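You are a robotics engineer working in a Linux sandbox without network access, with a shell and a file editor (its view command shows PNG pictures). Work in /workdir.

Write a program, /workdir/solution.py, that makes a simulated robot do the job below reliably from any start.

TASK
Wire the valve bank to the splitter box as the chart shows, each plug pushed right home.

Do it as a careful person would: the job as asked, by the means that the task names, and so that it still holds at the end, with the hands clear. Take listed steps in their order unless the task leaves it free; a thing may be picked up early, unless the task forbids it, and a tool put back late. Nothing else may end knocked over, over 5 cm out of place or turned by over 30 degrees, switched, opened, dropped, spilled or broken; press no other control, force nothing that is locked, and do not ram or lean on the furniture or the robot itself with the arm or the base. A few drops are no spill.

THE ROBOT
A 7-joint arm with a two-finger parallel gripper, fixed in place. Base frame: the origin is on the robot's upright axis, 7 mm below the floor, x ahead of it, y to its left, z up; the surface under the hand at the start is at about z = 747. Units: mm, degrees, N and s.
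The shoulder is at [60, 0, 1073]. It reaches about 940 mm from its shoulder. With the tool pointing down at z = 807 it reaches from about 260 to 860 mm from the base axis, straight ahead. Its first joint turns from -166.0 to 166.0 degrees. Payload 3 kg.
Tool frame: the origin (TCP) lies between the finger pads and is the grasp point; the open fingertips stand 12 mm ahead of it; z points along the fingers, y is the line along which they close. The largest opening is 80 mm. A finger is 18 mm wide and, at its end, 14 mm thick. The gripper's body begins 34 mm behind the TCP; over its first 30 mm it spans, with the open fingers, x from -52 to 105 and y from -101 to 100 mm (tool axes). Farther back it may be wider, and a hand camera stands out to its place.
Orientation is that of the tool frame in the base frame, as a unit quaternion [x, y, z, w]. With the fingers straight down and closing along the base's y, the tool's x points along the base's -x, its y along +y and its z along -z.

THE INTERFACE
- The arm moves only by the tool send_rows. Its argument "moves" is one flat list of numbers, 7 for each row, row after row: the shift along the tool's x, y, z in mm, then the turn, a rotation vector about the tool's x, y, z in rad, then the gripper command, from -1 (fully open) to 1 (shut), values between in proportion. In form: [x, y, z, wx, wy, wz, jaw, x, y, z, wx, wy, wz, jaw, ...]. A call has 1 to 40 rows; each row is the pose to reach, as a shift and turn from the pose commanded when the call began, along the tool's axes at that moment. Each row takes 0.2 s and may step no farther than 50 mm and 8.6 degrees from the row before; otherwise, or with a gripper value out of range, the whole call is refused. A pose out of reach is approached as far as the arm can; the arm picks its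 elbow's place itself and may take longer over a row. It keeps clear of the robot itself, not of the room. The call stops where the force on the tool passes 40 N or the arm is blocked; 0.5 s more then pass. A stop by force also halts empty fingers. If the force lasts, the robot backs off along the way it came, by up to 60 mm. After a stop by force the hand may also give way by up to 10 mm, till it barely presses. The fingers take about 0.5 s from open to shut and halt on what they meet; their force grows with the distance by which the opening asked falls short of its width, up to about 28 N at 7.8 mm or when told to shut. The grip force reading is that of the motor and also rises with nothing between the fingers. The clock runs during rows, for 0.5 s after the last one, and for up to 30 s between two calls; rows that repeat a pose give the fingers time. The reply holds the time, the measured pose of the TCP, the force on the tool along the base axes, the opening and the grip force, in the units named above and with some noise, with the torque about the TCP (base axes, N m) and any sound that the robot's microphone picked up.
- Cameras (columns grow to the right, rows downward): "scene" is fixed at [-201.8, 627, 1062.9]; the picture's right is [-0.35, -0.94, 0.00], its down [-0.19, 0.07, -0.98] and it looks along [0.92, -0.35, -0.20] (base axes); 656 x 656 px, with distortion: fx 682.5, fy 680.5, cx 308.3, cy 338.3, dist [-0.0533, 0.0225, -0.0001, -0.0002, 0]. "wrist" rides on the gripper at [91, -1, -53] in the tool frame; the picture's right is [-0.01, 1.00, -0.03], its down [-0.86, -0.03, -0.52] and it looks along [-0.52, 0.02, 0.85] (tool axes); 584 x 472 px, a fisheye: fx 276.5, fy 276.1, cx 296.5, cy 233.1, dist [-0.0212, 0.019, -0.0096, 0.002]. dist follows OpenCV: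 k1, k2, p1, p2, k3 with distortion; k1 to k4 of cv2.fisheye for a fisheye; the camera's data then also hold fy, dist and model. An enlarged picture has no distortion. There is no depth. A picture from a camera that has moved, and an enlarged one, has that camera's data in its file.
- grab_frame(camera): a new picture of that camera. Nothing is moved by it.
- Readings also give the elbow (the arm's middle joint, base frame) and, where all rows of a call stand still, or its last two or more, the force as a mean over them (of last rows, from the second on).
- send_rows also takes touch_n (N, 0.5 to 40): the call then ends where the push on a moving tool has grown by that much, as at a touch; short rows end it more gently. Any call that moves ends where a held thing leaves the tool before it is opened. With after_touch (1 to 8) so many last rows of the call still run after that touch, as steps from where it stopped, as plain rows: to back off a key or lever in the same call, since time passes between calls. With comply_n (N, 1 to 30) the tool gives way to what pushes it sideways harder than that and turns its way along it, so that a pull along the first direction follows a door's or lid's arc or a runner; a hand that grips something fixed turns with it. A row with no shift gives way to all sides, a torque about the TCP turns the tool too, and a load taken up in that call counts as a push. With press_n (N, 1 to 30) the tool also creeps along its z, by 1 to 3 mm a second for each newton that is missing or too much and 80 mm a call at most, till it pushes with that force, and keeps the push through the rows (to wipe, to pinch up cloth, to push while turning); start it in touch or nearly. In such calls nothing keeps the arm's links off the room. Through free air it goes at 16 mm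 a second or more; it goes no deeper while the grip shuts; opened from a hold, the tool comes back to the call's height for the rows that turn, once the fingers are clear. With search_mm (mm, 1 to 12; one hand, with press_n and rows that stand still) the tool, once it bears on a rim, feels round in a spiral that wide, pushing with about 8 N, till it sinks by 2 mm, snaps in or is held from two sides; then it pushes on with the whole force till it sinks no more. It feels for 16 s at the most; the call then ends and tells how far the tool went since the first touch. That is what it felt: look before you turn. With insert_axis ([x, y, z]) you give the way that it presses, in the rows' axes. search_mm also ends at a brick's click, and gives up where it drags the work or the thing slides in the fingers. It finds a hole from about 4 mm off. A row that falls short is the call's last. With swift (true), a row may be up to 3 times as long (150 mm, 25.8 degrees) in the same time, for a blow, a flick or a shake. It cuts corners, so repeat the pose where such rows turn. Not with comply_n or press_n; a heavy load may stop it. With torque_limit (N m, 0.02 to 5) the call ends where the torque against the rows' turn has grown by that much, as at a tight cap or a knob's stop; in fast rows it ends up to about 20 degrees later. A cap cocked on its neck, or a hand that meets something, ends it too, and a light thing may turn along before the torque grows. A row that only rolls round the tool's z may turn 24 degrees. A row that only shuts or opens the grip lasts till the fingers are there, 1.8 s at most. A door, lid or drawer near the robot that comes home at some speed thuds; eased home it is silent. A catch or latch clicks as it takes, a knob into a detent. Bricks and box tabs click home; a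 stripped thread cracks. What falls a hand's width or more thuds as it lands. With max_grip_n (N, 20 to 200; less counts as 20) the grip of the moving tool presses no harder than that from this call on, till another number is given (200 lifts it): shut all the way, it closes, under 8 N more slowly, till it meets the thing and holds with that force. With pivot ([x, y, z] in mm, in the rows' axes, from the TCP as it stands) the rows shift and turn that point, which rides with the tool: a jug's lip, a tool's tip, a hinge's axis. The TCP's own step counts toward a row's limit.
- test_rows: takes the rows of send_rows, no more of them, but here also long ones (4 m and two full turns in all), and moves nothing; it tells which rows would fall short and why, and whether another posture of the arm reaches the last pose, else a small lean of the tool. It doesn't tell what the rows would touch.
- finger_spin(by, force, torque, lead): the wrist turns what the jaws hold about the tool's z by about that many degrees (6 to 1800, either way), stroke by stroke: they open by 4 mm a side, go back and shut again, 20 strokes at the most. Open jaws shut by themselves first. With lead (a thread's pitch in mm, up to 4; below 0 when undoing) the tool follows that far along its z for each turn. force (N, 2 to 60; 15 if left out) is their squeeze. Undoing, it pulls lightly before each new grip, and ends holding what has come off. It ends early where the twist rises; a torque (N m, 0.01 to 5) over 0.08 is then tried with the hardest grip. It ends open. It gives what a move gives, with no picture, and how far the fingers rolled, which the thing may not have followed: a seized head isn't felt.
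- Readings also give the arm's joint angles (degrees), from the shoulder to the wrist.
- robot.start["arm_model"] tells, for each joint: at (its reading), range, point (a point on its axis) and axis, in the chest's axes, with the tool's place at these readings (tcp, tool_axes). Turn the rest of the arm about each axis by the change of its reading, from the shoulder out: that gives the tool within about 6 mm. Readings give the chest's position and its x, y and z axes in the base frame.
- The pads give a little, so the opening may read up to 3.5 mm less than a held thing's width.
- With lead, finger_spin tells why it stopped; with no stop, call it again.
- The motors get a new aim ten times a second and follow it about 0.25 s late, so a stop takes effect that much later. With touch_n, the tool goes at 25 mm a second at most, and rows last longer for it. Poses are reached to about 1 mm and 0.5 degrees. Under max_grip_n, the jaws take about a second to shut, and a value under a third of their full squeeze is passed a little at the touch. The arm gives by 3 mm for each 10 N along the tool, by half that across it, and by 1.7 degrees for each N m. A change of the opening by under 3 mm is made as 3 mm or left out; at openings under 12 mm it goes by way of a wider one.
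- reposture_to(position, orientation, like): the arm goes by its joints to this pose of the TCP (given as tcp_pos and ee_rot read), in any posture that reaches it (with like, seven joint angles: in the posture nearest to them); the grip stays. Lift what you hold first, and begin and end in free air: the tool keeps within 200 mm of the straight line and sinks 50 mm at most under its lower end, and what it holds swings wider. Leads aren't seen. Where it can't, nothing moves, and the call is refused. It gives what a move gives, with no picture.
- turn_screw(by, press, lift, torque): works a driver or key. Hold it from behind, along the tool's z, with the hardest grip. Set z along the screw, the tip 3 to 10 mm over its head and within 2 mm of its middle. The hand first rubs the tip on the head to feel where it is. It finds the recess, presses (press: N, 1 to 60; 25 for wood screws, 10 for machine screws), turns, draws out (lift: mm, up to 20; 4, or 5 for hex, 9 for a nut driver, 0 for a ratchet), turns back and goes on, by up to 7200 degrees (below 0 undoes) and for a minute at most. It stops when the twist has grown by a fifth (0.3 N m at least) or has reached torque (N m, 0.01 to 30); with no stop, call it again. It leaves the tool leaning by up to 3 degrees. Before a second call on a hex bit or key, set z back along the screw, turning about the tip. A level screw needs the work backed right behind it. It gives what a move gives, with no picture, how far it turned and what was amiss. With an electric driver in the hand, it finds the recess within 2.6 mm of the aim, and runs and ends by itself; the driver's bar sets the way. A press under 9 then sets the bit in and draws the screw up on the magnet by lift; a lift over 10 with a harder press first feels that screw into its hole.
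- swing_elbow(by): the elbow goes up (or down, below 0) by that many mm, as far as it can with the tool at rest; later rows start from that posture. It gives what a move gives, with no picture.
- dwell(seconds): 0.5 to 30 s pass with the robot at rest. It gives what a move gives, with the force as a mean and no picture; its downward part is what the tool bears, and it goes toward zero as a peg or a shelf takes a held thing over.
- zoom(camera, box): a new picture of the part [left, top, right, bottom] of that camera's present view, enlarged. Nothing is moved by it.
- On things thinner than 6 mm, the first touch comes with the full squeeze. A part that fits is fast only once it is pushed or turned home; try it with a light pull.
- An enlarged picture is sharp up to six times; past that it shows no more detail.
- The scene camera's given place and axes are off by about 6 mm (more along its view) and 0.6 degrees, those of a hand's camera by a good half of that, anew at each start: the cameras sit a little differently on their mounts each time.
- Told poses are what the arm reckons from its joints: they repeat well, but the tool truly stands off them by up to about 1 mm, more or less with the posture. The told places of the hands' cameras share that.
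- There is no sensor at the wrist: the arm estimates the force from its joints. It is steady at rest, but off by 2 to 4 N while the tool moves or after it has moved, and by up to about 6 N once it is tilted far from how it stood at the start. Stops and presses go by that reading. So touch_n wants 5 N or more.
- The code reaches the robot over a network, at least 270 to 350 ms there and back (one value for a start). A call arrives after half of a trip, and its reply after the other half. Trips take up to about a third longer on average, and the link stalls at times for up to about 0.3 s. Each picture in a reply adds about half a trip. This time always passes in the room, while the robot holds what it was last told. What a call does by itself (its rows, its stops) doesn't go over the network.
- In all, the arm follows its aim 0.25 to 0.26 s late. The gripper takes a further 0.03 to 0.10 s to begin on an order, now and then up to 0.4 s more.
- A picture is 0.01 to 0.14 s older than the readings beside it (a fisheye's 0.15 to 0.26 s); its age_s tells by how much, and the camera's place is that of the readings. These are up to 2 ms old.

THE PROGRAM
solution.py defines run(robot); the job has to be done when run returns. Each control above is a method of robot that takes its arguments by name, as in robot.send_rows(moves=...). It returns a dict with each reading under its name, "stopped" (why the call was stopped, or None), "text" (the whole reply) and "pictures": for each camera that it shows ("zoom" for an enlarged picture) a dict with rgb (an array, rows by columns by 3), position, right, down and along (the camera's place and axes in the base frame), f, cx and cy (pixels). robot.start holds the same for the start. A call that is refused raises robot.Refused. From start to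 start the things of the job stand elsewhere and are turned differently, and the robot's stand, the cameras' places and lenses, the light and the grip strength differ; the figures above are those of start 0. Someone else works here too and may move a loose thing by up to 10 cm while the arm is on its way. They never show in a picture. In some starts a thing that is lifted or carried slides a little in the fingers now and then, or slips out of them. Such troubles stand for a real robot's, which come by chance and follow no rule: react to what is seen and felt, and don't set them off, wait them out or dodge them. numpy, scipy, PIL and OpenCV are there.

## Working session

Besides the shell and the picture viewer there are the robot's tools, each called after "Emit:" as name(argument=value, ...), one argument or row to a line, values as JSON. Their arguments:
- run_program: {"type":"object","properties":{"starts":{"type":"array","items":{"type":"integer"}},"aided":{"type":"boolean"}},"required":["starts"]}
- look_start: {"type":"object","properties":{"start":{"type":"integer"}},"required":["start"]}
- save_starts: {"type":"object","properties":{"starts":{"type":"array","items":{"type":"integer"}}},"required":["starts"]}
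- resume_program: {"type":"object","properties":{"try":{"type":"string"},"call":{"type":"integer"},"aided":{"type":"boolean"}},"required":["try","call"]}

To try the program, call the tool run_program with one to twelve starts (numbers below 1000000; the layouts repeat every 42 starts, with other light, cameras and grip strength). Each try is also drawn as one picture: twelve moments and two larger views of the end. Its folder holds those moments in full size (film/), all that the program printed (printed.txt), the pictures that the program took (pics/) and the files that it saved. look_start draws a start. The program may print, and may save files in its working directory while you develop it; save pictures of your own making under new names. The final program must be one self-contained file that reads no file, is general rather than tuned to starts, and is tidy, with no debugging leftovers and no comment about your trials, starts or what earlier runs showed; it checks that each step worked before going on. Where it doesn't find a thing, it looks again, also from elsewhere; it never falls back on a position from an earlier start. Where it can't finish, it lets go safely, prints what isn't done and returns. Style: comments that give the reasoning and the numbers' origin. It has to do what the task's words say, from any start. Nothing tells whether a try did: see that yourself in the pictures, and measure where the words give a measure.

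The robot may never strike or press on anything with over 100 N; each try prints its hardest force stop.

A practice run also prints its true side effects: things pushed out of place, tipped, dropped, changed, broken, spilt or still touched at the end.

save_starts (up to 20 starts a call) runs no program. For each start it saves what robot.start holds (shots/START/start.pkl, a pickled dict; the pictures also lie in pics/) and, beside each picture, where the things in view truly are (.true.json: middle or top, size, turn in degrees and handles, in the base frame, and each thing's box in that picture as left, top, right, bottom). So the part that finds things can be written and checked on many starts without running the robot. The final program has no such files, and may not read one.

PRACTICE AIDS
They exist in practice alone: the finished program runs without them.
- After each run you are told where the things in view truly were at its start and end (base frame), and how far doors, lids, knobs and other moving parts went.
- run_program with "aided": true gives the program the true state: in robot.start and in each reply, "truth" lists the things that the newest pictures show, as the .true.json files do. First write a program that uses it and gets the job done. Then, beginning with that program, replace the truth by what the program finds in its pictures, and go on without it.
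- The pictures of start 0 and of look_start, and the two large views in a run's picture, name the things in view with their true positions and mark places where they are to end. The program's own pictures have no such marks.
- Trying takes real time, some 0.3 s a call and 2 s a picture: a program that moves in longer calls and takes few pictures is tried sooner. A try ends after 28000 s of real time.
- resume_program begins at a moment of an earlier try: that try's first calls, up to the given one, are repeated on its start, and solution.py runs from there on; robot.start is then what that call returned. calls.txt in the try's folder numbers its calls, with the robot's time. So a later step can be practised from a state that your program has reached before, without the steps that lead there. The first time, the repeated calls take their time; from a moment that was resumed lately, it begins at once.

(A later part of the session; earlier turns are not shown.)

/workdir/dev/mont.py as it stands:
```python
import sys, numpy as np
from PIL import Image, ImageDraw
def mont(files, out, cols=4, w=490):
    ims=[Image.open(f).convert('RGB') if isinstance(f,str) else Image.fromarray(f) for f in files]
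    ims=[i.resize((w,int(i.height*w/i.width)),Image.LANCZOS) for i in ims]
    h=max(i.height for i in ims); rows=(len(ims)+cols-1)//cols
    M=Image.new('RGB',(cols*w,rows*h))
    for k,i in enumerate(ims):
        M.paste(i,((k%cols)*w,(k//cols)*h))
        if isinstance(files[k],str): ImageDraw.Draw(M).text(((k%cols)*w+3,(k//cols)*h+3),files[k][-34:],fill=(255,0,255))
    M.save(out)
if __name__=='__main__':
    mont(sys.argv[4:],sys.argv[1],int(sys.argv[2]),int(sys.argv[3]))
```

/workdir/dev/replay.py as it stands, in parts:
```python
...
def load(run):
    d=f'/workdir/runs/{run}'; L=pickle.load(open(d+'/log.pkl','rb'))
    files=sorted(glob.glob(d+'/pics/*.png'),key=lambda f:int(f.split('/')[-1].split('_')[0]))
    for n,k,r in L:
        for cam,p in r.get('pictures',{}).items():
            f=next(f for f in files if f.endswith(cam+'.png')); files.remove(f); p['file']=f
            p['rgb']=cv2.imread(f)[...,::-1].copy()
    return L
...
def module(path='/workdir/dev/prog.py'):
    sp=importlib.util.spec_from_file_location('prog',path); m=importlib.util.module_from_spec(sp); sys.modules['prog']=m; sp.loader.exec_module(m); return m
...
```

```bash
cd /workdir/dev; cat src/g_job.py; cat build.sh tail.py replay.py ed.py
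```

```text
# ----------------------------------------------------------------------------------------- the job

def find_socket(view, socket, scale):
    """The middle of the socket that is expected at `socket`: a dark bore in a lighter rim."""
    offsets = np.arange(-10, 10.01, 0.1)
    patch = np.log(view.sample(view.grey, socket + grid(offsets, [0], offsets)) + 15)
    distance = norm(grid(offsets[35:-35], offsets[35:-35]), axis=-1)
    matches = []
    for radius in np.arange(4.4, 5.7, 0.1) * scale:
        rim, bore = (np.exp(-((distance - r) / 0.25) ** 2) for r in (radius, radius - 0.7))
        match = cv2.matchTemplate(patch, np.float32(rim / rim.sum() - bore / bore.sum()), cv2.TM_CCORR)
        i, j = np.unravel_index(match.argmax(), match.shape)
        matches.append((match[i, j], 0.1 * i - 3.5, 0.1 * j - 3.5, radius / scale))
    contrast, x, z, radius = max(matches)
    print("  rim", round(contrast, 2), round(x, 1), round(z, 1), round(radius, 2))  # DEV
    return socket + (x, 0, z) if contrast > 0.1 else socket


class Job:
    MOST_ROUNDS = 45        # eight would do if nothing got in the way

    def __init__(self, robot, arm):
        self.arm = arm
        self.bench = Bench(robot, arm)
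        self.chart = self.bench.read_chart()
        self.tip = np.array([PLUG_TIP * self.bench.scale, 0, 0])
        self.tries = Counter()      # by port
        self.failed = []            # hand poses of grips that came to nothing
        self.last_seen = {}         # by port: where its plug is thought to lie

    def open_ports(self):
        return [port for port in range(8) if port not in self.bench.seated]

    def name(self, port):
        return f"{self.chart[port]} plug for port {PORTS[port]}"

    def work(self):
        for _ in range(self.MOST_ROUNDS):
            try:
                self.take_turn()
            except (Setback, self.arm.robot.Refused) as setback:
                print(f"Setback: {setback}")
                self.let_go()
            if "pop" in " ".join(self.arm.sounds) or not self.open_ports():
                self.inspect()
            self.arm.sounds.clear()
            if not self.open_ports():
                return

    def urgency(self, port):
        """Low for the port to do next. Inner ports come first: that leaves each lead slack for its
        other end, and a plug in an outermost port juts out over those still lying on the board."""
        return 0.05 * abs(self.bench.sockets[port][0]) + 20 * (port in (0, 7)) + 3 * self.tries[port]

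    def take_turn(self):
        """Survey one side, then seat the plug there that is best to take, or move it clear."""
        first = min(self.open_ports(), key=self.urgency)
        self.tries[first] += 1
        survey = self.search(first)
        options = []
        for port in self.open_ports():
            plug = self.plug_for(port, survey)
            if plug and BLOCK_X[port] == BLOCK_X[first]:
                self.last_seen[port] = plug.pose[:3, 3]
                planner = Planner(survey, plug, port, self.failed)
                grip = planner.grip()
                print("  option", self.name(port), plug.pose[:3, 3].round(), angles(plug.pose)[:2].round(), round(planner.burden(), 2), grip and (grip.kind, round(grip.cost, 1), angles(grip.hand)[:2].round()))  # DEV
                if grip:
                    cost = grip.cost + 12 * planner.burden() + self.urgency(port) - 3 * (port == first)
                    options.append((cost, planner, grip))
        if not options:
            raise Setback(f"no way to take the {self.name(first)}")
        _, planner, grip = min(options, key=lambda option: option[0])
        port, plug = planner.port, planner.plug
        self.tries[first] -= 1
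        self.tries[port] += 1
        print("DO", self.name(port), grip.kind)  # DEV
        found = self.check_place(plug, grip)
        self.failed.append(grip.hand)
        grip = grip._replace(hand=found @ inv(plug.pose) @ grip.hand)
        if grip.kind == "straight":
            self.plug_in(port, found, grip)
        elif grip.kind == "pinch":
            self.move_clear(planner, grip)
        else:
            self.rake(grip)

    def plug_for(self, port, survey):
        """The loose plug of the port's colour that lies most toward the port's side."""
        side, colour = np.sign(BLOCK_X[port]), self.chart[port]
        both_loose = sum(self.chart[other] == colour for other in self.open_ports()) == 2
        loose = [plug for plug in survey.plugs if plug.colour == colour
                 and not (both_loose and side * plug.pose[0, 3] < -100)
                 and all(norm((plug.pose - seat)[:3, 3]) > 14 for seat in self.bench.seated.values())]
        return max(loose, key=lambda plug: side * plug.pose[0, 3], default=None)

    def search(self, port):
        """A survey with the port's plug near its middle. The leads are a little longer than the row
        of blocks, so the first look is at that row's end."""
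        side = np.sign(BLOCK_X[port])
        spots = [self.last_seen.get(port, (255 * side, -90))[:2]]
        spots += [(x * side, y) for x, y in ((255, -90), (110, -90), (220, -220), (360, -20), (0, -200), (-110, -90))]
        for x, y in spots:
            survey = Survey(self.bench, x, -90 if -160 < y < -30 else y - 30 * (y > -30))
            plug = self.plug_for(port, survey)
            if plug and norm(plug.pose[:2, 3] - survey.spot) > 100:
                survey = Survey(self.bench, plug.pose[0, 3], plug.pose[1, 3] - 20)
                plug = self.plug_for(port, survey)
            if plug:
                return survey
        raise Setback(f"the {self.name(port)} was not found")

    def check_place(self, plug, grip):
        """A last look from above the grip, as the lead may have been moved since the survey."""
        above = pose((*grip.hand[:2, 3], TRAVEL_Z), angles(grip.hand)[0], max(angles(grip.hand)[1], 0))
        self.arm.travel(self.bench.within_reach(above), grip.opening)
        found, share = fit_plug([Sight(self.bench.look())], plug.colour, plug.pose, self.bench.scale,
                                leeway=(2, 3, 0.05, 5, 0.2))
        print("  check", round(share, 2), (inv(plug.pose) @ found)[:3, 3].round(1), angles(inv(plug.pose) @ found).round(1))  # DEV
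        if share < 0.4 or norm((found - plug.pose)[:3, 3]) > 4:
            raise Setback(f"the {plug.colour} plug is no longer where it was")
        return found

    def reach_down(self, grip):
        """Lower the fingers by feel over the last 35 mm, where the hand is down among the blocks."""
        arm = self.arm
        arm.go(at_height(grip.hand, max(grip.hand[2, 3] + 35, 75)), shifted(grip.hand, (0, 0, 35)), step=25)
        if arm.steer(shifted(grip.hand, (0, 0, 18)), step=5, touch_n=8):
            arm.steer(grip.hand, step=3, touch_n=8)
        miss = (arm.hand - grip.hand)[:3, 3]
        print("  down", miss.round(1), arm.force.round(), arm.width, arm.reply["stopped"])  # DEV
        if norm(miss) > (8 if grip.kind == "rake" else 3):
            raise Setback("the fingers met something on the way down")

    def take(self, grip):
        self.reach_down(grip)
        self.arm.grip(0.0)
        # The pads give, so the body reads about 1 mm under its width; 8 % more across its corners.
        width = PLUG_WIDTH * self.bench.scale
        least, most = (width - 3, width + 1.5) if grip.kind == "straight" else (1, grip.opening)
        print("  width", self.arm.width, round(width, 1))  # DEV
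        if not least < self.arm.width < most:
            self.arm.grip(grip.opening)
            raise Setback("the fingers did not close on the plug alone")

    def carry(self, *targets):
        if not self.arm.go(*targets, step=15) or self.arm.width < 1:
            print("  carry", self.arm.reply["text"])  # DEV
            raise Setback("the lead slipped out or caught on something on the way")

    def move_clear(self, planner, grip):
        target = planner.free_place(grip.hand)
        if target is None:
            raise Setback(f"no free place for the {self.name(planner.port)}")
        self.take(grip)
        self.last_seen[planner.port] = target[:3, 3]
        # From 50 mm up the hand's body clears the blocks, and the plug the other leads.
        height = max(self.arm.aim[2, 3] + 10, 50)
        self.carry(at_height(self.arm.aim, height), at_height(target, height), shifted(target, (0, 0, 20)))
        self.arm.go(target, step=4, touch_n=8)
        self.arm.grip(self.arm.width + 12)

    def rake(self, grip):
        """Draw the plug toward the front till the hand's whole width has room beside the blocks."""
        self.reach_down(grip)
        start = shifted(self.arm.aim, (0, 0, 0.5))
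        self.arm.go(shifted(start, (0, min(-115 - start[1, 3], -40), 0)), step=5, touch_n=12)

    def plug_in(self, port, found, grip):
        arm, seat = self.arm, self.bench.seat(port)
        self.take(grip)
        # Closing has centred the plug between the pads and turned it along them.
        held = inv(arm.hand) @ found
        held = pose(held[:3, 3] * (1, 0, 1), 0, angles(held)[1])
        in_socket = norm((found - seat)[:3, 3]) < 8
        if not in_socket:
            self.last_seen[port] = (found[:3, 3] + seat[:3, 3]) / 2
            before = seat @ pose((-45, 0, 0)) @ inv(held)
            self.carry(at_height(arm.aim, CARRY_Z), at_height(before, CARRY_Z))
            self.last_seen[port] = before[:3, 3]
            for feel in (False, False, True, True):
                held, seat = self.sight(port, held)
                if self.enter(held, seat, feel):
                    break
            else:
                raise Setback(f"the {self.name(port)} did not find its socket")
        home = self.press_home(held, seat)
        arm.grip(LET_GO)
        if not home:
            raise Setback(f"the {self.name(port)} did not go right home")
        self.bench.seated[port] = seat
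        self.inspect([port])

    def sight(self, port, held):
        """Hold the plug just short of and below its socket, where one enlarged picture shows both.
        Returns the plug's pose in the hand, where it may have slid, and its pose when seated."""
        bench = self.bench
        for _ in range(3):
            near = bench.seat(port) @ pose((-NOSE_LENGTH - 14, 0, -7))
            self.carry(near @ inv(held))
            view = bench.zoom(apply(near, (14, 0, 3)), 70)
            guess = self.arm.hand @ held
            fits = [fit_plug([sight], self.chart[port], guess @ pose((slide, 0, 0), 0, tilt), bench.scale,
                             leeway=(3, 1, 3, 0.3, 5), nose=False)
                    for sight in [Sight(view)] for slide, tilt in ((0, 0),)]
            found, share = max(fits, key=lambda fit: fit[1])
            print("  sight", round(share, 2), (inv(guess) @ found)[:3, 3].round(2), angles(inv(guess) @ found).round(1), "tip", (apply(found, self.tip) - apply(guess, self.tip)).round(2), self.arm.width)  # DEV
            if share < 0.5:
                raise Setback(f"the {self.name(port)} does not sit in the fingers as it should")
            held = inv(self.arm.hand) @ found
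            if norm(apply(found, self.tip) - apply(guess, self.tip)) < 4:
                break
        socket = find_socket(view, bench.sockets[port], bench.scale)
        seat = shifted(bench.seat(port), socket - bench.sockets[port])
        hand = seat @ inv(held)
        if self.arm.stretch(hand) > 717 or clearance(hand, np.r_[HAND_BOXES, finger_boxes(LET_GO)], bench.block_points) < 1:
            raise Setback(f"the {self.name(port)} has slid too far in the fingers")
        return held, seat

    def shortfall(self, held, seat):
        """How far the held plug still is from being home."""
        return (apply(seat, self.tip) - apply(self.arm.hand @ held, self.tip))[1]

    def push(self, force):
        """Advance till the plug is pressed with about this force. The arm is a spring of under
        6 N/mm here, so steps sized by that never overshoot into its 40 N stop."""
        arm = self.arm
        for _ in range(12):
            missing = min(force + arm.force[1], 36 - norm(arm.force))
            if missing < 2 or not arm.go(shifted(arm.aim, (0, min(missing / 6, 3), 0)), step=1.5):
                break
            print("    push", (arm.hand[:3, 3]).round(1), arm.force.round(), arm.sounds[-1])  # DEV

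    def ease(self):
        """Take the push off without pulling."""
        arm = self.arm
        arm.go(shifted(arm.aim, (0, min(arm.hand[1, 3] - arm.aim[1, 3] + 0.5, 0), 0)), step=3)

    def enter(self, held, seat, feel):
        """Put the nose into the socket, with `feel` searching round it; back off if that fails."""
        arm, nose = self.arm, NOSE_LENGTH * self.bench.scale

        def hand_at(depth):
            return seat @ pose((depth - nose, 0, 0)) @ inv(held)

        for depth in (-8, -4, -1.5):
            arm.steer(hand_at(depth), apply(held, self.tip), step=4)
            print("    tip", (apply(arm.hand @ held, self.tip) - apply(seat, self.tip)).round(2), arm.force.round())  # DEV
        if feel:
            axis = (inv(TOOL_IN_HAND) @ held)[:3, 0]
            arm.send([arm.aim] * 10, press_n=12, search_mm=4, insert_axis=[float(value) for value in axis])
            arm.commanded = arm.measured()
            print("    feel", arm.reply["stopped"], (apply(arm.hand @ held, self.tip) - apply(seat, self.tip)).round(2))  # DEV
        else:
            arm.steer(hand_at(2), apply(held, self.tip), step=1.5)
        # Under 15 N even a tight plug sinks by 4 mm; one that stands on the rim stays put.
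        self.push(15)
        print("  enter", round(nose - self.shortfall(held, seat), 1))  # DEV
        if nose - self.shortfall(held, seat) > 2.5:
            return True
        arm.go(hand_at(-8), step=4)
        return False

    def press_home(self, held, seat):
        """Press till the plug has snapped in and its collar bears on the block."""
        for force in (24, 33):
            self.push(force)
            snapped = "snap" in " ".join(self.arm.sounds)
            if snapped and self.shortfall(held, seat) < 0.5:
                break
        shortfall = self.shortfall(held, seat)
        print("  home", snapped, round(shortfall, 2), self.arm.force.round())  # DEV
        self.ease()
        print("  eased", round(self.shortfall(held, seat), 2), self.arm.force.round())  # DEV
        return shortfall < (2.0 if snapped else 0.5)

    def inspect(self, ports=None):
        """Look at seated plugs from above; one that isn't home counts as open again."""
        bench = self.bench
        for port in ports or sorted(bench.seated):
            seat = bench.seated[port]
            self.arm.travel(bench.within_reach(pose((*seat[:2, 3], TRAVEL_Z + 30), 90)), WIDE_OPEN)
            found, share = fit_plug([Sight(bench.zoom(seat[:3, 3], 60))], self.chart[port], seat, bench.scale,
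                                    leeway=(5, 2, 0.02, 3, 0.2), nose=False)
            print("  inspect", PORTS[port], round(share, 2), (found - seat)[:3, 3].round(2))  # DEV
            if share < 0.4 or (seat - found)[1, 3] > 1.8:
                print(f"The {self.name(port)} is not home.")
                del bench.seated[port]
                self.last_seen[port] = seat[:3, 3]

    def let_go(self):
        """Lay down whatever is held, well in front of the blocks, and lift the hand clear."""
        arm = self.arm
        if arm.opening == 0 and arm.width > 1:
            if arm.hand[2, 3] > 25:
                clear = shifted(arm.aim, (0, min(-120 - arm.aim[1, 3], 0), 0))
                arm.go(clear, step=10, touch_n=15)
                arm.go(Planner.hand_at(arm.aim[:3, 3] * (1, 1, 0), *angles(clear)[:2], -2), step=5, touch_n=8)
            arm.grip(arm.width + 12)
        arm.travel(at_height(arm.aim, TRAVEL_Z + 60))


def run(robot):
    try:
        job = Job(robot, Arm(robot))
    except (Setback, robot.Refused) as setback:
        print(f"Nothing is wired: {setback}")
        return
    job.work()
    job.let_go()
    left = [job.name(port) for port in job.open_ports()]
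    print(f"Not done: {', '.join(left)}." if left else "All eight plugs are home.")
#!/bin/bash
# build.sh [final]
cd /workdir/dev; cat src/*.py > prog.py
if [ "$1" = final ]; then grep -v "# DEV$" prog.py > ../solution.py; else cat prog.py $1 tail.py > ../solution.py; fi
python3 -m py_compile ../solution.py && rm -rf ../__pycache__


# ---- development recorder
import pickle as _pickle, traceback as _tb
class _Rec:
    def __init__(s, robot):
        s._r = robot; s.start = robot.start; s.Refused = robot.Refused; s.log = [('start', {}, s._strip(robot.start))]
    def _strip(s, r):
        r = dict(r)
        r['pictures'] = {k: {a: b for a, b in p.items() if a != 'rgb'} for k, p in r.get('pictures', {}).items()}
        return r
    def __getattr__(s, name):
        f = getattr(s._r, name)
        def g(**k):
            r = f(**k); s.log.append((name, k, s._strip(r))); return r
        return g
_run = run
def run(robot):
    import builtins, sys
    rec = _Rec(robot); out = open('notes.txt', 'w')
    globals()['print'] = lambda *a, **k: (builtins.print(f'[{len(rec.log)-1}]', *a, file=out, flush=True))
    try: _run(rec)
    except Exception: _tb.print_exc(file=sys.stdout); _tb.print_exc(file=out)
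    finally:
        _pickle.dump(rec.log, open('log.pkl', 'wb')); out.close()
        builtins.print(''.join(open('notes.txt').readlines()[-1:]))
import sys, pickle, glob, importlib.util, numpy as np, cv2
sys.path.insert(0,'/workdir/dev')
from mont import mont
np.set_printoptions(precision=2,suppress=True,linewidth=200)
def load(run):
    d=f'/workdir/runs/{run}'; L=pickle.load(open(d+'/log.pkl','rb'))
    files=sorted(glob.glob(d+'/pics/*.png'),key=lambda f:int(f.split('/')[-1].split('_')[0]))
    for n,k,r in L:
        for cam,p in r.get('pictures',{}).items():
            f=next(f for f in files if f.endswith(cam+'.png')); files.remove(f); p['file']=f
            p['rgb']=cv2.imread(f)[...,::-1].copy()
    return L
class End(BaseException): pass
class Fake:
    class Refused(Exception): pass
    def __init__(s,L,stop=None): s.L=L; s.i=0; s.start=L[0][2]; s.stop=stop or len(L)
    def __getattr__(s,name):
        def g(**k):
            s.i+=1
            if s.i>=s.stop or s.L[s.i][0]!=name: raise End(f'{s.i} {name}')
            return s.L[s.i][2]
        return g
def module(path='/workdir/dev/prog.py'):
    sp=importlib.util.spec_from_file_location('prog',path); m=importlib.util.module_from_spec(sp); sys.modules['prog']=m; sp.loader.exec_module(m); return m
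def truth(L,name):
    for n,k,r in L:
        for t in r.get('truth',[]):
            if t['name']==name: return t
def true_plugs(m,board,scale,replies):
    out={}
    for r in replies:
        for t in r.get('truth',[]):
            if 'plug' in t['name']:
                out[(t['name'],)+tuple(t['centre'])]=(t['name'].split()[0],np.linalg.inv(board)@m.pose(t['centre'],t['yaw']+90,t['tilt']-90)@m.pose((-5.5*scale,0,0)))
    return list(out.values())
COL=dict(red=(255,0,255),green=(0,255,0),blue=(0,255,255),yellow=(255,255,255))
def draw(m,view,plugs=(),scale=1,boxes=(),pts=(),k=2):
    im=cv2.resize(np.clip(view.rgb,0,255).astype(np.uint8),None,fx=k,fy=k,interpolation=cv2.INTER_CUBIC)
    f=lambda P:np.round(np.clip((view.project(P)+.5)*k-.5,-1e4,1e4)).astype(int)
    for c,fr in plugs:
        for P in m.plug_outline(view,fr,scale):
            for q in f(m.apply(fr,P)): cv2.circle(im,tuple(q.tolist()),1,COL[c],-1)
    for b in boxes:
        C=m.grid(*b.T).reshape(-1,3)
        for a in C:
            for c in C:
                if (a!=c).sum()==1: cv2.polylines(im,[f(np.linspace(a,c,20)).astype(np.int32)],False,(255,0,255),1)
    for P in pts:
        for q in f(P): cv2.circle(im,tuple(q.tolist()),1,(0,255,255),-1)
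    return im
def plan(m,S,x,grips=()):
    im=np.full((560,680,3),255,np.uint8); f=lambda P:np.c_[(P[:,0]-x+170)*2,(50-P[:,1])*2].round().astype(np.int32)
    for b in S.bench.blocks: q=f(b); cv2.rectangle(im,tuple(q[0].tolist()),tuple(q[1].tolist()),(0,0,0),1)
    P=np.concatenate(list(S.cables.values())); P=P[np.argsort(P[:,2])]
    C=cv2.applyColorMap(np.clip((P[:,2]+10)*6,0,255).astype(np.uint8)[:,None],cv2.COLORMAP_JET)[:,0,::-1]
    for q,c in zip(f(P),C): cv2.circle(im,tuple(q.tolist()),2,c.tolist(),-1)
    for c,fr in S.plugs:
        for n,p in m.PLUG_PARTS.items(): cv2.polylines(im,[cv2.convexHull(f(m.apply(fr,p*S.bench.scale)))],True,dict(red=(255,0,0),green=(0,160,0),blue=(0,0,255),yellow=(220,180,0))[c],2)
    for g in grips:
        for b in np.r_[m.HAND_BOXES[[0,3,4]],m.finger_boxes(g.opening)[[0,3]]]: cv2.polylines(im,[cv2.convexHull(f(m.apply(g.hand,m.grid(*b.T).reshape(-1,3))))],True,(120,120,120),1)
    return im
import glob
def sub(old,new,count=1):
    hits=[p for p in glob.glob('/workdir/dev/src/*.py') if old in open(p).read()]
    assert len(hits)==1 and open(hits[0]).read().count(old)==count,(hits,old)
    s=open(hits[0]).read(); open(hits[0],'w').write(s.replace(old,new))
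def between(start,end,new):
    hits=[p for p in glob.glob('/workdir/dev/src/*.py') if start in open(p).read()]
    assert len(hits)==1,(hits,start)
    s=open(hits[0]).read(); i=s.index(start); j=s.index(end,i+len(start)) if end else len(s)
    open(hits[0],'w').write(s[:i]+new+s[j:])
```

```bash
cd /workdir; ls runs; head -c 7000 runs/012_start27/notes.txt
```

```text
002_start1
004_start4
005_start0
005_start1
005_start10
005_start12
005_start18
005_start22
005_start24
005_start27
005_start5
006_start27
007_start27
008_start27
009_start27
011_start12
011_start13
011_start17
011_start18
011_start24
011_start25
011_start4
011_start5
012_start27
013_start27
[28]   option red plug for port 1 [-309.  -76.    7.] [-180.   -1.] 0.0 ('straight', 0.0, array([-180.,   -6.]))
[28]   option blue plug for port 2 [-304. -144.    7.] [-180.   -2.] 0.0 ('straight', 0.0, array([-180.,   -7.]))
[28]   option yellow plug for port 3 [-274.  -42.    7.] [180.  -1.] 0.0 ('straight', 3.2, array([180., -21.]))
[28]   option green plug for port 4 [-261. -109.    7.] [173.  -1.] 0.0 ('straight', 2.0, array([173.,  19.]))
[28] DO green plug for port 4 straight
[30]   check 1.0 [-0.2  0.2 -0. ] [-0.1 -0.   0. ]
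[33]   down [-0.1 -0.   0.1] [0. 2. 1.] 24.8 None
[34]   width 14.5 15.5
[37]   sight 1.0 [1.25 0.62 0.27] [ 0.1  0.8 -0. ] tip [-0.7   1.25  0.75] 14.5
[37]   rim 0.62 -0.1 0.0 5.0
[38]     tip [  0.19 -18.45  -0.57] [-0.  1.  0.]
[39]     tip [ -0.6  -14.08  -0.22] [ 0.  1. -0.]
[40]     tip [  0.57 -12.06   0.68] [ 0.  1. -0.]
[42]     push [-56.7 -36.6  48.4] [-1. -9.  2.] 
[43]     push [-56.8 -36.5  48.5] [  0. -10.   2.] 
[44]     push [-56.7 -36.5  48.5] [ -0. -12.   2.] 
[45]     push [-56.7 -36.4  48.5] [ -0. -12.   2.] 
[46]     push [-56.6 -36.4  48.6] [ -1. -15.   3.] 
[46]   enter 2.3
[49]   sight 1.0 [ 0.66 -0.44 -0.28] [ 0.1  0.2 -0. ] tip [ 0.4   0.65 -0.19] 14.5
[49]   rim 0.87 0.0 0.2 4.9
[50]     tip [  0.28 -18.41   0.3 ] [-0.  1. -0.]
[51]     tip [  0.   -13.52  -0.  ] [-0.  1. -0.]
[52]     tip [ -0.41 -12.53  -0.2 ] [-0.  1. -0.]
[54]     push [-56.4 -35.7  48.5] [-1. -2. -1.] 
[55]     push [-56.2 -34.5  48.6] [-1. -6.  1.] 
[56]     push [-56.5 -33.1  48.8] [-2. -6.  1.] 
[57]     push [-56.7 -32.5  48.4] [-0. -8.  2.] 
[58]     push [-56.7 -32.   48.4] [ -1. -10.   3.] 
[59]     push [-56.6 -32.   48.5] [ -1. -12.   3.] 
[60]     push [-56.6 -31.9  48.5] [ -1. -12.   3.] 
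[61]     push [-56.4 -31.3  48.8] [ -2. -13.   4.] 
[61]   enter 8.0
[62]     push [-56.6 -30.6  48.6] [ -1. -16.   4.] 
[63]     push [-56.6 -30.4  48.5] [ -1. -18.   5.] 
[64]     push [-56.4 -27.7  48.5] [ -2. -15.   4.] snap
[65]     push [-56.7 -26.5  48.8] [ -1. -15.   2.] 
[66]     push [-56.6 -26.2  48.6] [ -0. -19.   4.] 
[67]     push [-56.6 -26.1  48.5] [ -1. -21.   4.] 
[68]     push [-56.6 -26.   48.4] [  0. -23.   4.] 
[68]   home True -2.99 [  0. -23.   4.]
[69]   eased -3.18 [ 0.  5. -3.]
[73]   inspect 4 1.0 [-0.08  1.11 -0.  ]
[79]   option red plug for port A [270. -75.   6.] [ 0. -0.] 0.0 ('straight', np.float64(0.8), array([  0., -15.]))
[79]   option green plug for port B [ 307. -121.    7.] [-9. -1.] 0.0 ('pinch', np.float64(14.0), array([-9., -0.]))
[79]   option blue plug for port C [ 274. -144.    7.] [ 0. -0.] 0.0 ('straight', np.float64(1.6), array([ 0., -5.]))
[79]   option yellow plug for port D [304. -41.   7.] [ 1. -2.] 0.0 ('straight', np.float64(0.0), array([ 1., -7.]))
[79] DO red plug for port A straight
[81]   check 1.0 [-0.1  0.1 -0. ] [-0.4 -0.   0. ]
[84]   down [ 0.1 -0.1 -0.3] [-1.  2.  0.] 24.8 None
[85]   width 14.5 15.5
[88]   sight 0.95 [ 1.53  0.58 -0.33] [-0.   1.6 -0. ] tip [-0.56  1.52  0.59] 14.5
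[88]   rim 0.31 -0.2 0.1 4.9
[89]     tip [ -0.19 -18.2    1.16] [-0.  2.  0.]
[90]     tip [ -0.35 -14.2   -0.54] [-0.  1.  0.]
[91]     tip [  0.61 -11.78  -0.04] [-0.  0.  1.]
[93]     push [ 88.8 -39.2  48.7] [-0. -1. -0.] 
[94]     push [ 89.  -36.8  48.5] [ 0. -2. -0.] 
[95]     push [ 88.9 -35.6  48.3] [-0. -5.  2.] 
[96]     push [ 89.  -34.3  48.5] [ 0. -7.  2.] 
[97]     push [ 88.8 -33.4  48.5] [-0. -7.  1.] 
[98]     push [ 88.9 -32.2  48.5] [ 0. -7.  1.] 
[99]     push [ 88.9 -30.2  48.4] [-0. -7.  2.] snap
[100]     push [ 88.9 -30.2  48.5] [ -1. -10.   1.] 
[101]     push [ 88.9 -30.1  48.5] [ -3. -13.   2.] 
[102]     push [ 88.9 -30.1  48.5] [ -3. -13.   2.] 
[103]     push [ 88.9 -30.   48.4] [ -2. -12.   2.] 
[104]     push [ 89.  -29.9  48.4] [ -4. -16.   3.] 
[104]   enter 12.7
[105]     push [ 89.  -29.8  48.4] [ -4. -19.   4.] 
[106]     push [ 89.  -29.8  48.5] [ -4. -19.   4.] 
[107]     push [ 89.  -29.4  48. ] [ -3. -22.   5.] 
[108]     push [ 88.8 -29.1  47.7] [ -3. -22.   5.] 
[109]     push [ 88.7 -29.   47.7] [ -3. -21.   5.] 
[110]     push [ 88.7 -28.8  47.6] [ -4. -22.   6.] 
[110]   home True -3.41 [ -4. -22.   6.]
[111]   eased -3.46 [-0. -1. -4.]
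[115]   inspect A 1.0 [-0.02  2.05 -0.  ]
[121]   option red plug for port 1 [-311.  -82.    7.] [-179.   -0.] 0.0 ('straight', np.float64(0.0), array([-179.,   -5.]))
[121]   option blue plug for port 2 [-304. -144.    7.] [-180.   -1.] 0.0 ('straight', np.float64(0.0), array([-180.,   -6.]))
[121]   option yellow plug for port 3 [-274.  -41.    7.] [-179.   -0.] 0.0 ('straight', np.float64(3.2), array([-179.,  -20.]))
[121] DO blue plug for port 2 straight
[123]   check 1.0 [-0.4 -0.2 -0. ] [-0.5 -0.   0. ]
[126]   down [0.8 0.2 0.6] [ 0.  2. -1.] 24.2 None
[127]   width 14.5 15.5
[130]   sight 1.0 [ 1.64  0.59 -0.65] [ 0.2  0.7 -0. ] tip [-0.71  1.64 -0.24] 14.5
[130]   rim 0.99 0.0 0.3 4.9
[131]     tip [  0.44 -18.76   0.64] [0. 1. 1.]
[132]     tip [  0.27 -14.26  -0.06] [ 0.  0. -0.]
[133]     tip [ -0.67 -11.57   0.04] [0. 1. 0.]
[135]     push [-180.3  -39.1   46.6] [-0. -3. -1.] 
[136]     push [-180.6  -37.3   46.3] [ 0. -3. -1.] 
[137]     push [-180.7  -35.6   46. ] [-0. -3. -0.] 
[138]     push [-180.7  -34.6   46.1] [ 0. -8.  2.] 
[139]     push [-180.9  -33.9   45.9] [-0. -8.  2.] 
[140]     push [-180.7  -33.1   46.1] [  1. -10.   2.] 
[141]     push [-180.7  -32.5   45.9] [  1. -10.   2.] 
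[142]     push [-180.6  -31.8   46. ] [  1. -10.   2.] 
[143]     push [-180.6  -31.2   46.2] [  1. -10.   3.] 
[144]     push [-180.7  -30.1   46.1] [  2. -10.   2.] snap
[145]     push [-180.7  -29.6   46.1] [  2. -10.   2.] 
[146]     push [-180.7  -29.1   46.2] [  1. -12.   3.] 
[146]   enter 13.3
[147]     push [-180.8  -28.9   46.4] [  0. -17.   4.] 
[148]     push [-180.8  -28.8   46.4] [  1. -22.   6.] 
[148]   home True -3.35 [  1. -22.   6.]
[149]   eased -3.41 [-0. -2. -2.]
[153]   inspect 2 1.0 [-0.03  1.75 -0.  ]
[159]   option red plug for port 1 [-311.  -81.    6.] [-178.    0.] 0.0 ('straight', np.float64(0.0), array([-178.,   -5.]))
[159]   option yellow plug for port 3 [-274.  -41.    6.] [180.  -1.] 0.0 ('straight', np.float64(1.2), array([180., -21.]))
[159] DO yellow plug for port 3 straight
[161]   check 1.0 [ 0.4  0.6 -0. ] [-0.2  0.   0. ]
[164]   down [-0.3  0.7 -0.2] [-0.  1. -0.] 24.8 None
[165]   width 14.5 15.5
[168]   sight 0.92 [ 1.04  0.28 -0.08] [0.2 2.8 0. ] tip [-0.41  1.    1.53] 14.5
[168]   rim 0.22 0.1 1.2 4.7
[169]     tip [ -0.18 -18.53   0.45] [-0.  1. -1.]
[170]     tip [  0.46 -14.52  -0.65] [-1.  1. -1.]
[171]     tip [ -0.09 -11.43   0.05] [-1.  1. -0.]
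[173]     push [-118.8  -38.9   50.3] [-0. -1. -2.] 
[174]     push [-118.7  -38.5   49.7] [-1. -6. -2.] 
[175]     push [-118.7  -36.6   49.6] [-1. -6. -3.] 
[176]     push [-118.6  -34.6   49.6] [-1. -5. -2.] 
[177]     push [-118.7  -34.4   49.7] [-0. -7. -2.] 
[178]     push [-118.6  -33.6   49.7] [ -1. -11.  -0.] 
[179]
```

```bash
cd /workdir/dev; cat t4.py; cat t3.py; python3 - <<'E'
from replay import *
L=pickle.load(open('/workdir/runs/012_start27/log.pkl','rb'))
for t in L[0][2]['truth']: print(t)
print(L[70][2]['text'])
print(L[70][2].keys())
E
```

```text
from replay import *
m=module(); L=load(sys.argv[1]); R=Fake(L,int(sys.argv[2])); m.print=lambda *a:None
fp=m.fit_plug; ims=[]; keep=[]
def hook(sights,colour,guess,scale,**k):
    r=fp(sights,colour,guess,scale,**k)
    v=sights[0].view
    if not v.fisheye and np.linalg.norm(v.position-guess[:3,3])<135:
        ims.append(draw(m,v,[(colour,r[0])],scale,k=1)); keep.append((v,colour,guess,scale))
        e=sights[0].masks[colour]; e=e^m.ndimage.binary_erosion(e); ims[-1][e]=(0,0,0) if colour=='yellow' else (255,255,0)
    return r
m.fit_plug=hook
try: m.run(R)
except End as e: print(e)
pickle.dump(keep,open('/tmp/inhand.pkl','wb'))
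mont([i[:,100:484] for i in ims[:10]],'/tmp/m.png',5,384)
from replay import *; import time
m=module(); ims=[]
for s in map(int,sys.argv[1:]):
    L=load(f'011_start{s}'); R=Fake(L); arm=m.Arm(R); b=m.Bench(R,arm); ch=b.read_chart()
    for x in (-255,255):
        S=m.Survey(b,x); G=[]; out=[]
        for p in S.plugs:
            port=ch.index(p.colour,4*(x>0)); t=time.time(); P=m.Planner(S,p,port,[]); g=P.grip()
            if g is None: out.append(f'{p.colour} NONE'); continue
            rel=np.linalg.inv(p.pose)@g.hand
            if g.kind!='straight':
                G.append(g); h=P.free_place(g.hand); G.append(g._replace(hand=h))
            out.append(f'{p.colour[0]} {g.kind} {g.cost:.1f} b{P.burden():.1f} x{rel[0,3]:.0f} {m.angles(rel)[:2].round()} {time.time()-t:.1f}s')
        print(s,' | '.join(out)); ims.append(plan(m,S,x,G))
mont(ims[:12],"/tmp/m.png",4,480)
{'name': 'yellow lead', 'centre': [223.0, 587.0, 742.0], 'corners': [[493.0, 583.0, 747.0], [493.0, 583.0, 747.0], [-47.0, 591.0, 747.0], [-47.0, 591.0, 747.0]], 'top_z': 747.0}
{'name': 'yellow plug', 'centre': [-73.0, 591.0, 747.0], 'size': [15.0, 15.0, 55.0], 'yaw': 89.0, 'tilt': 90, 'foot_top_z': [739.0, 754.0]}
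{'name': 'yellow plug', 'centre': [518.0, 582.0, 747.0], 'size': [15.0, 15.0, 55.0], 'yaw': -91.0, 'tilt': 90, 'foot_top_z': [739.0, 754.0]}
{'name': 'red lead', 'centre': [187.0, 553.0, 742.0], 'corners': [[457.0, 549.0, 747.0], [457.0, 549.0, 747.0], [-83.0, 557.0, 747.0], [-83.0, 557.0, 747.0]], 'top_z': 747.0}
{'name': 'red plug', 'centre': [-108.0, 558.0, 747.0], 'size': [15.0, 15.0, 55.0], 'yaw': 89.0, 'tilt': 90, 'foot_top_z': [739.0, 754.0]}
{'name': 'red plug', 'centre': [482.0, 549.0, 747.0], 'size': [15.0, 15.0, 55.0], 'yaw': -91.0, 'tilt': 90, 'foot_top_z': [739.0, 754.0]}
{'name': 'green lead', 'centre': [231.0, 530.0, 742.0], 'corners': [[499.0, 519.0, 747.0], [499.0, 519.0, 747.0], [-36.0, 521.0, 747.0], [-36.0, 521.0, 747.0]], 'top_z': 747.0}
{'name': 'green plug', 'centre': [-61.0, 524.0, 747.0], 'size': [15.0, 15.0, 55.0], 'yaw': 82.0, 'tilt': 90, 'foot_top_z': [739.0, 754.0]}
{'name': 'green plug', 'centre': [524.0, 515.0, 747.0], 'size': [15.0, 15.0, 55.0], 'yaw': -99.0, 'tilt': 90, 'foot_top_z': [739.0, 754.0]}
{'name': 'blue lead', 'centre': [191.0, 485.0, 742.0], 'corners': [[461.0, 481.0, 747.0], [461.0, 481.0, 747.0], [-79.0, 489.0, 747.0], [-79.0, 489.0, 747.0]], 'top_z': 747.0}
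{'name': 'blue plug', 'centre': [-104.0, 490.0, 747.0], 'size': [15.0, 15.0, 55.0], 'yaw': 89.0, 'tilt': 90, 'foot_top_z': [739.0, 754.0]}
{'name': 'blue plug', 'centre': [486.0, 481.0, 747.0], 'size': [15.0, 15.0, 55.0], 'yaw': -91.0, 'tilt': 90, 'foot_top_z': [739.0, 754.0]}
{'name': 'valve bank', 'centre': [59.0, 670.0, 777.0], 'size': [258.0, 91.0, 76.0], 'yaw': -1.0, 'tilt': 0, 'foot_top_z': [739.0, 815.0]}
time_s: 112.5
tcp_pos: [151.6, 600.6, 800.1]
ee_rot: [-0.692, 0.704, 0.111, 0.115]
ft_force: [0.6, 1.2, -0.3]
mean force: [0.58, 1.18, -0.41]
moment: [0.12, -0.27, 0.26]
gripper_width: 24.5
gripper_force: 0.1
joint angles: [83.9, 32.7, -0.2, 124.8, 20.4, 4.5, -25.4]
elbow: [85.9, 239.1, 1294.2]
joints allow a turn about the tool's z of: [180.0, -250.0]
chest position: [0.3, 0.0, 1073.2]
chest axes: [[1.0, 0.0, 0.0], [0.0, 1.0, 0.0], [0.0, 0.0, 1.0]]
dict_keys(['stopped', 'text', 'time_s', 'tcp_pos', 'ee_rot', 'ft_force', 'mean force', 'moment', 'gripper_width', 'gripper_force', 'joint angles', 'elbow', "joints allow a turn about the tool's z of", 'chest position', 'chest axes', 'truth', 'pictures'])
```

View /workdir/start0/pics/000_scene.png

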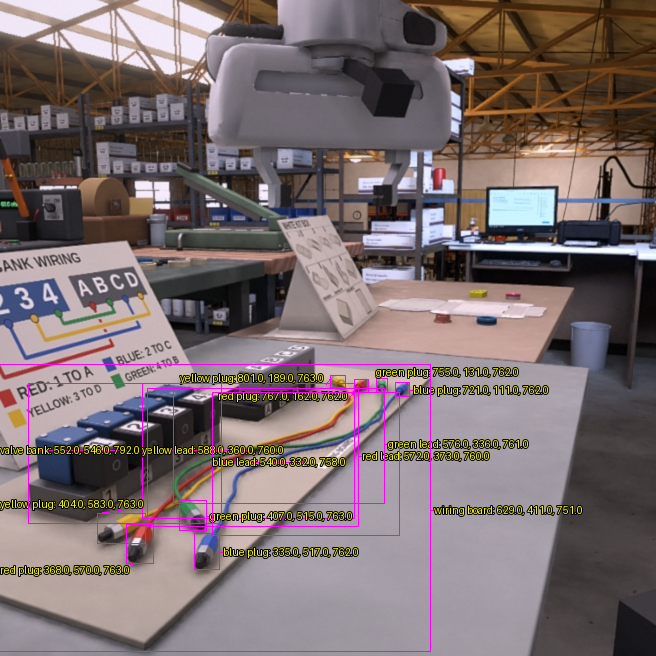

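```bash
cd /workdir; grep -v "option\|tip \[ *-\?[0-9.]* *-1[48]" runs/012_start27/notes.txt | awk -F'[][]' '$2>178 && $2<460' | cut -c1-110 | sed 's/  */ /g' | head -150
```

```text
[179] push [-118.6 -33.5 49.7] [ -1. -10. -1.] 
[180] push [-118.7 -33.2 49.8] [ -1. -12. 0.] 
[181] push [-118.8 -32.7 49.9] [ -0. -14. 1.] 
[181] enter 9.5
[182] push [-118.7 -31.9 49.7] [ -1. -16. 2.] 
[183] push [-118.6 -31.5 49.8] [ -2. -19. 3.] 
[184] push [-118.7 -30.3 49.6] [ -0. -19. 2.] 
[185] push [-118.7 -29.8 49.6] [ -2. -19. 3.] 
[186] push [-118.6 -28.9 49.6] [ -2. -18. 2.] snap
[187] push [-118.7 -28.5 49.5] [ -2. -20. 3.] 
[188] push [-118.8 -28. 49.4] [ -1. -22. 3.] 
[188] home True -3.86 [ -1. -22. 3.]
[189] eased -3.85 [-1. 4. -7.]
[193] inspect 3 1.0 [-0.1 2.74 -0. ]
[199] DO green plug for port B straight
[201] check 1.0 [-0.3 0. -0. ] [ 0.3 -0. 0. ]
[204] down [0.3 0.2 0.5] [-0. 1. 0.] 24.2 None
[205] width 14.8 15.5
[208] sight 0.93 [1.42 0.62 0.51] [-0.1 -0.6 0. ] tip [-0.58 1.42 0.18] 14.8
[208] rim 0.95 -0.1 1.1 4.8
[209] tip [ -0.21 -17.55 -0.14] [-0. 1. 1.]
[211] tip [ 0.2 -11.54 0.16] [1. 1. 1.]
[213] push [136.7 -29.6 45.6] [-0. -2. 0.] 
[214] push [136.5 -28.2 44.8] [-1. -4. -1.] 
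[215] push [136.4 -26.1 44.8] [-0. -4. -1.] 
[216] push [136.6 -25.3 44.8] [-2. -8. 0.] 
[217] push [136.5 -24.4 45.1] [ -2. -10. 1.] 
[218] push [136.5 -24.2 45.1] [ -2. -11. 1.] 
[219] push [136.5 -24.1 45.1] [ -2. -12. 1.] 
[220] push [136.5 -23.6 44.7] [ -3. -13. 2.] 
[221] push [136.5 -23.5 44.7] [ -3. -13. 2.] 
[222] push [136.5 -23.3 44.7] [ -3. -14. 2.] 
[222] enter 9.4
[223] push [136.5 -21.4 44.7] [ -2. -12. 2.] 
[224] push [136.6 -19.4 44.8] [ -2. -12. 1.] snap
[225] push [136.8 -18.9 45.2] [ -3. -17. 3.] 
[226] push [136.8 -18.8 45.2] [ -4. -20. 4.] 
[227] push [136.8 -18.7 45.2] [ -3. -21. 4.] 
[228] push [136.8 -18.6 45.2] [ -3. -21. 4.] 
[229] push [136.8 -18.4 45.2] [ -5. -24. 5.] 
[229] home True -4.06 [ -5. -24. 5.]
[230] eased -4.02 [-0. -2. -3.]
[234] inspect B 1.0 [ 0.19 1.79 -0. ]
[240] DO blue plug for port C straight
[242] check 1.0 [-0.5 -0. -0. ] [-0.3 -0.1 -0. ]
[245] down [-0.5 0.1 0.3] [ 1. 1. -1.] 24.8 None
[246] width 14.5 15.5
[249] sight 1.0 [ 1.52 0.02 -0.08] [-0.1 -0.6 0. ] tip [ 0.03 1.52 -0.46] 14.5
[249] rim 0.96 0.2 1.3 4.7
[252] tip [ 0.23 -12.05 0.05] [1. 1. 1.]
[254] push [183.9 -37.9 46.9] [ 1. -1. -1.] 
[255] push [184.4 -36.9 45.9] [ 1. -6. -1.] 
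[256] push [184. -35. 46.] [ 1. -4. -0.] 
[257] push [184. -33.8 45.8] [ 1. -5. -2.] 
[258] push [184.2 -33.1 45.8] [ 0. -7. -2.] 
[259] push [184.1 -32.4 46. ] [ 1. -9. -1.] 
[260] push [184.1 -32.2 46.1] [ 0. -11. -1.] 
[261] push [184.2 -31.5 45.9] [ -1. -13. -0.] 
[262] push [184.2 -31.4 45.9] [ -1. -12. -0.] 
[263] push [184.2 -31.1 45.8] [ -2. -14. 2.] 
[263] enter 10.7
[264] push [184.3 -29.5 45.8] [ -1. -15. 2.] 
[265] push [184.3 -27.7 45.7] [ -1. -15. 2.] snap
[266] push [184.2 -26.5 45.9] [ -2. -15. 2.] 
[267] push [184.1 -26.4 45.9] [ -3. -20. 4.] 
[268] push [184.1 -26.3 45.9] [ -3. -20. 4.] 
[269] push [184.2 -26.2 45.9] [ -5. -23. 5.] 
[269] home True -5.28 [ -5. -23. 5.]
[270] eased -5.31 [ 3. 0. -3.]
[274] inspect C 1.0 [-0.13 3.28 -0. ]
[280] DO yellow plug for port D straight
[282] check 1.0 [-0.2 0. -0. ] [-0.5 -0. 0. ]
[285] down [ 0.6 -0.7 -0.8] [-0. 1. -1.] 24.8 None
[286] width 14.5 15.5
[289] sight 1.0 [1.08 0.22 0.29] [-0. -2.5 -0. ] tip [-0.2 1.05 -1.18] 14.5
[289] rim 0.39 0.3 1.9 4.8
[290] tip [-8.300e-01 -1.813e+01 -1.000e-02] [-1. 1. -0.]
[292] tip [ 0.47 -11.71 -0.31] [-0. 1. 0.]
[294] push [232.2 -37.1 48.1] [-0. -3. 2.] 
[295] push [232.5 -37.1 47.6] [ 0. -6. 2.] 
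[296] push [232.5 -37.1 47.7] [ -0. -10. 2.] 
[297] push [232.9 -36.9 46.8] [ -1. -13. 3.] 
[297] enter 3.9
[298] push [233. -36.8 46.8] [ -3. -16. 4.] 
[299] push [233.2 -36.7 46.5] [ -4. -22. 4.] 
[300] push [233.3 -36.6 46.5] [ -4. -21. 4.] 
[301] push [233.4 -36.6 46.5] [ -3. -22. 3.] 
[302] push [233.8 -35.1 46.2] [ -3. -22. 3.] 
[303] push [234.3 -30. 46.6] [ 1. -13. 2.] 
[304] push [234.5 -29.9 46.4] [ -2. -23. 3.] 
[305] push [234.6 -29.1 45.5] [ -2. -23. 2.] 
[306] push [235.7 -23.7 45.4] [ 5. -9. -3.] 
[307] push [235.8 -23.4 45.3] [ 1. -20. 2.] 
[308] push [236.5 -18.3 45.4] [ 6. -10. -3.] 
[309] push [236.5 -18.2 45.4] [ 3. -16. -1.] 
[310] push [237.6 -12.1 45.2] [ 8. -9. -4.] 
[311] push [237.7 -12. 45.2] [ 5. -17. -1.] 
[312] push [237.6 -7.7 44.4] [ 8. -10. -4.] 
[313] push [238. -6.6 44. ] [ 8. -14. -5.] 
[313] home False -23.99 [ 8. -14. -5.]
[314] eased -21.69 [ 3. -5. -2.]
[318] inspect D 0.0 [ 0. -0.01 0. ]
[318] The yellow plug for port D is not home.
[324] DO red plug for port 1 straight
[326] check 1.0 [ 0. -0.1 -0. ] [-0.7 0. -0. ]
[329] down [-0. 1.1 0.6] [-1. 2. -1.] 24.2 None
[330] width 14.5 15.5
[333] sight 1.0 [1.26 0.35 0.44] [ 0.3 -0.7 0. ] tip [-0.5 1.26 0.05] 14.5
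[333] rim 0.84 0.1 1.3 4.8
[334] tip [ 0.16 -17.96 0.08] [-0. 1. 0.]
[336] tip [ -0.14 -11.46 -0.22] [-1. 1. 0.]
[338] push [-243.1 -37.9 48.3] [-1. -2. 1.] 
[339] push [-243.1 -37.8 48.1] [-1. -8. 1.] 
[340] push [-243.2 -37.7 48.1] [ -0. -12. 3.] 
[341] push [-243.2 -37.8 48.1] [ -1. -15. 4.] 
[341] enter 3.4
[342] push [-243.3 -37.5 47.8] [ 0. -19. 4.] 
[343] push [-243.4 -37. 47.1] [ -1. -20. 4.] 
[344] push [-243.1 -32.4 45.4] [-2. -3. -3.] 
[345] push [-243.1 -31. 45.4] [-1. -8. -2.] 
[346] push [-243.1 -28.8 45.5] [ -0. -11. -1.] 
[347] push [-243.1 -26.9 45.5] [ -0. -11. -0.] snap
[348] push [-242.8 -25.7 45.6] [ 0. -12. 1.] 
[349] push [-242.8 -25.6 45.7] [ -0. -18. 2.] 
[350] push [-242.8 -25.4 45.7] [ 1. -22. 4.] 
[350] home True -5.43 [ 1. -22. 4.]
[351] eased -5.41 [-2. 1. -7.]
[355] inspect 1 1.0 [-0.41 2.68 -0. ]
[361] DO yellow plug for port D pinch
[363] check 1.0 [ 0.2 -0.7 -0. ] [-1.3 0. -0. ]
[366] down [ 0.2 0.1 -0.5] [0. 2. 0.] 26.5 None
[367] width 3.5 15.5
[377] DO yellow plug for port D straight
[379] check 1.0 [-0.2 0.2 -0. ] [0.4 0. 0. ]
[382] down [-1. -0.3 -0.9] [-0. 1. 1.] 24.5 None
[383] width 15.2 15.5
[386] sight 1.0 [0.48 0.43 0.39] [-0.2 0.5 0. ] tip [-0.32 0.48 0.69] 15.5
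[386] rim 0.02 -1.9 -3.5 5.6
[389] tip [ 0.21 -11.48 -0.51] [-0. 1. 0.]
[391] push [232. -37.2 45.3] [-0. 1. -0.] 
[392] push [232.6 -34.1 45.3] [-1. 1. 0.] 
[393] push [231.7 -31.6 45.4] [-0. 1. 0.] 
[394] push [232.4 -28.9 45.2] [0. 2. 0.] 
[395] push [232.4 -26.2 45.2] [ 0. 2. -0.] 
[396] push [231.6 -23.5 45.4] [ 0. 2. -0.] 
[397] push [232.3 -20.1 45.5] [-0. 1. 0.] 
[398] push [231.8 -17.9 45.4] [-0. 2. 1.] 
[399] push [232.1 -14.6 45.4] [-1. 2. -0.] 
[400] push [232.2 -12.9 45.6] [-0. 1. 0.] 
[401] push [231.7 -10.5 45.3] [-0. -1. 0.] 
```

```bash
cd /workdir/dev; ./build.sh; ls -la /tmp/inhand.pkl; cat > t5.py <<'E'
from replay import *
m=module(); K=pickle.load(open('/tmp/inhand.pkl','rb'))
ims=[np.clip(255*(v.rgb/255)**0.6,0,255).astype(np.uint8) for v,c,g,s in K]
print(ims[0].shape)
mont([ims[i] for i in (0,2,3,4,5,6)],'/tmp/m.png',3,584)
E
python3 t5.py
```

```text
-rw-r--r-- 1 agent agent 36840750 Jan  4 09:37 /tmp/inhand.pkl
(584, 584, 3)
```

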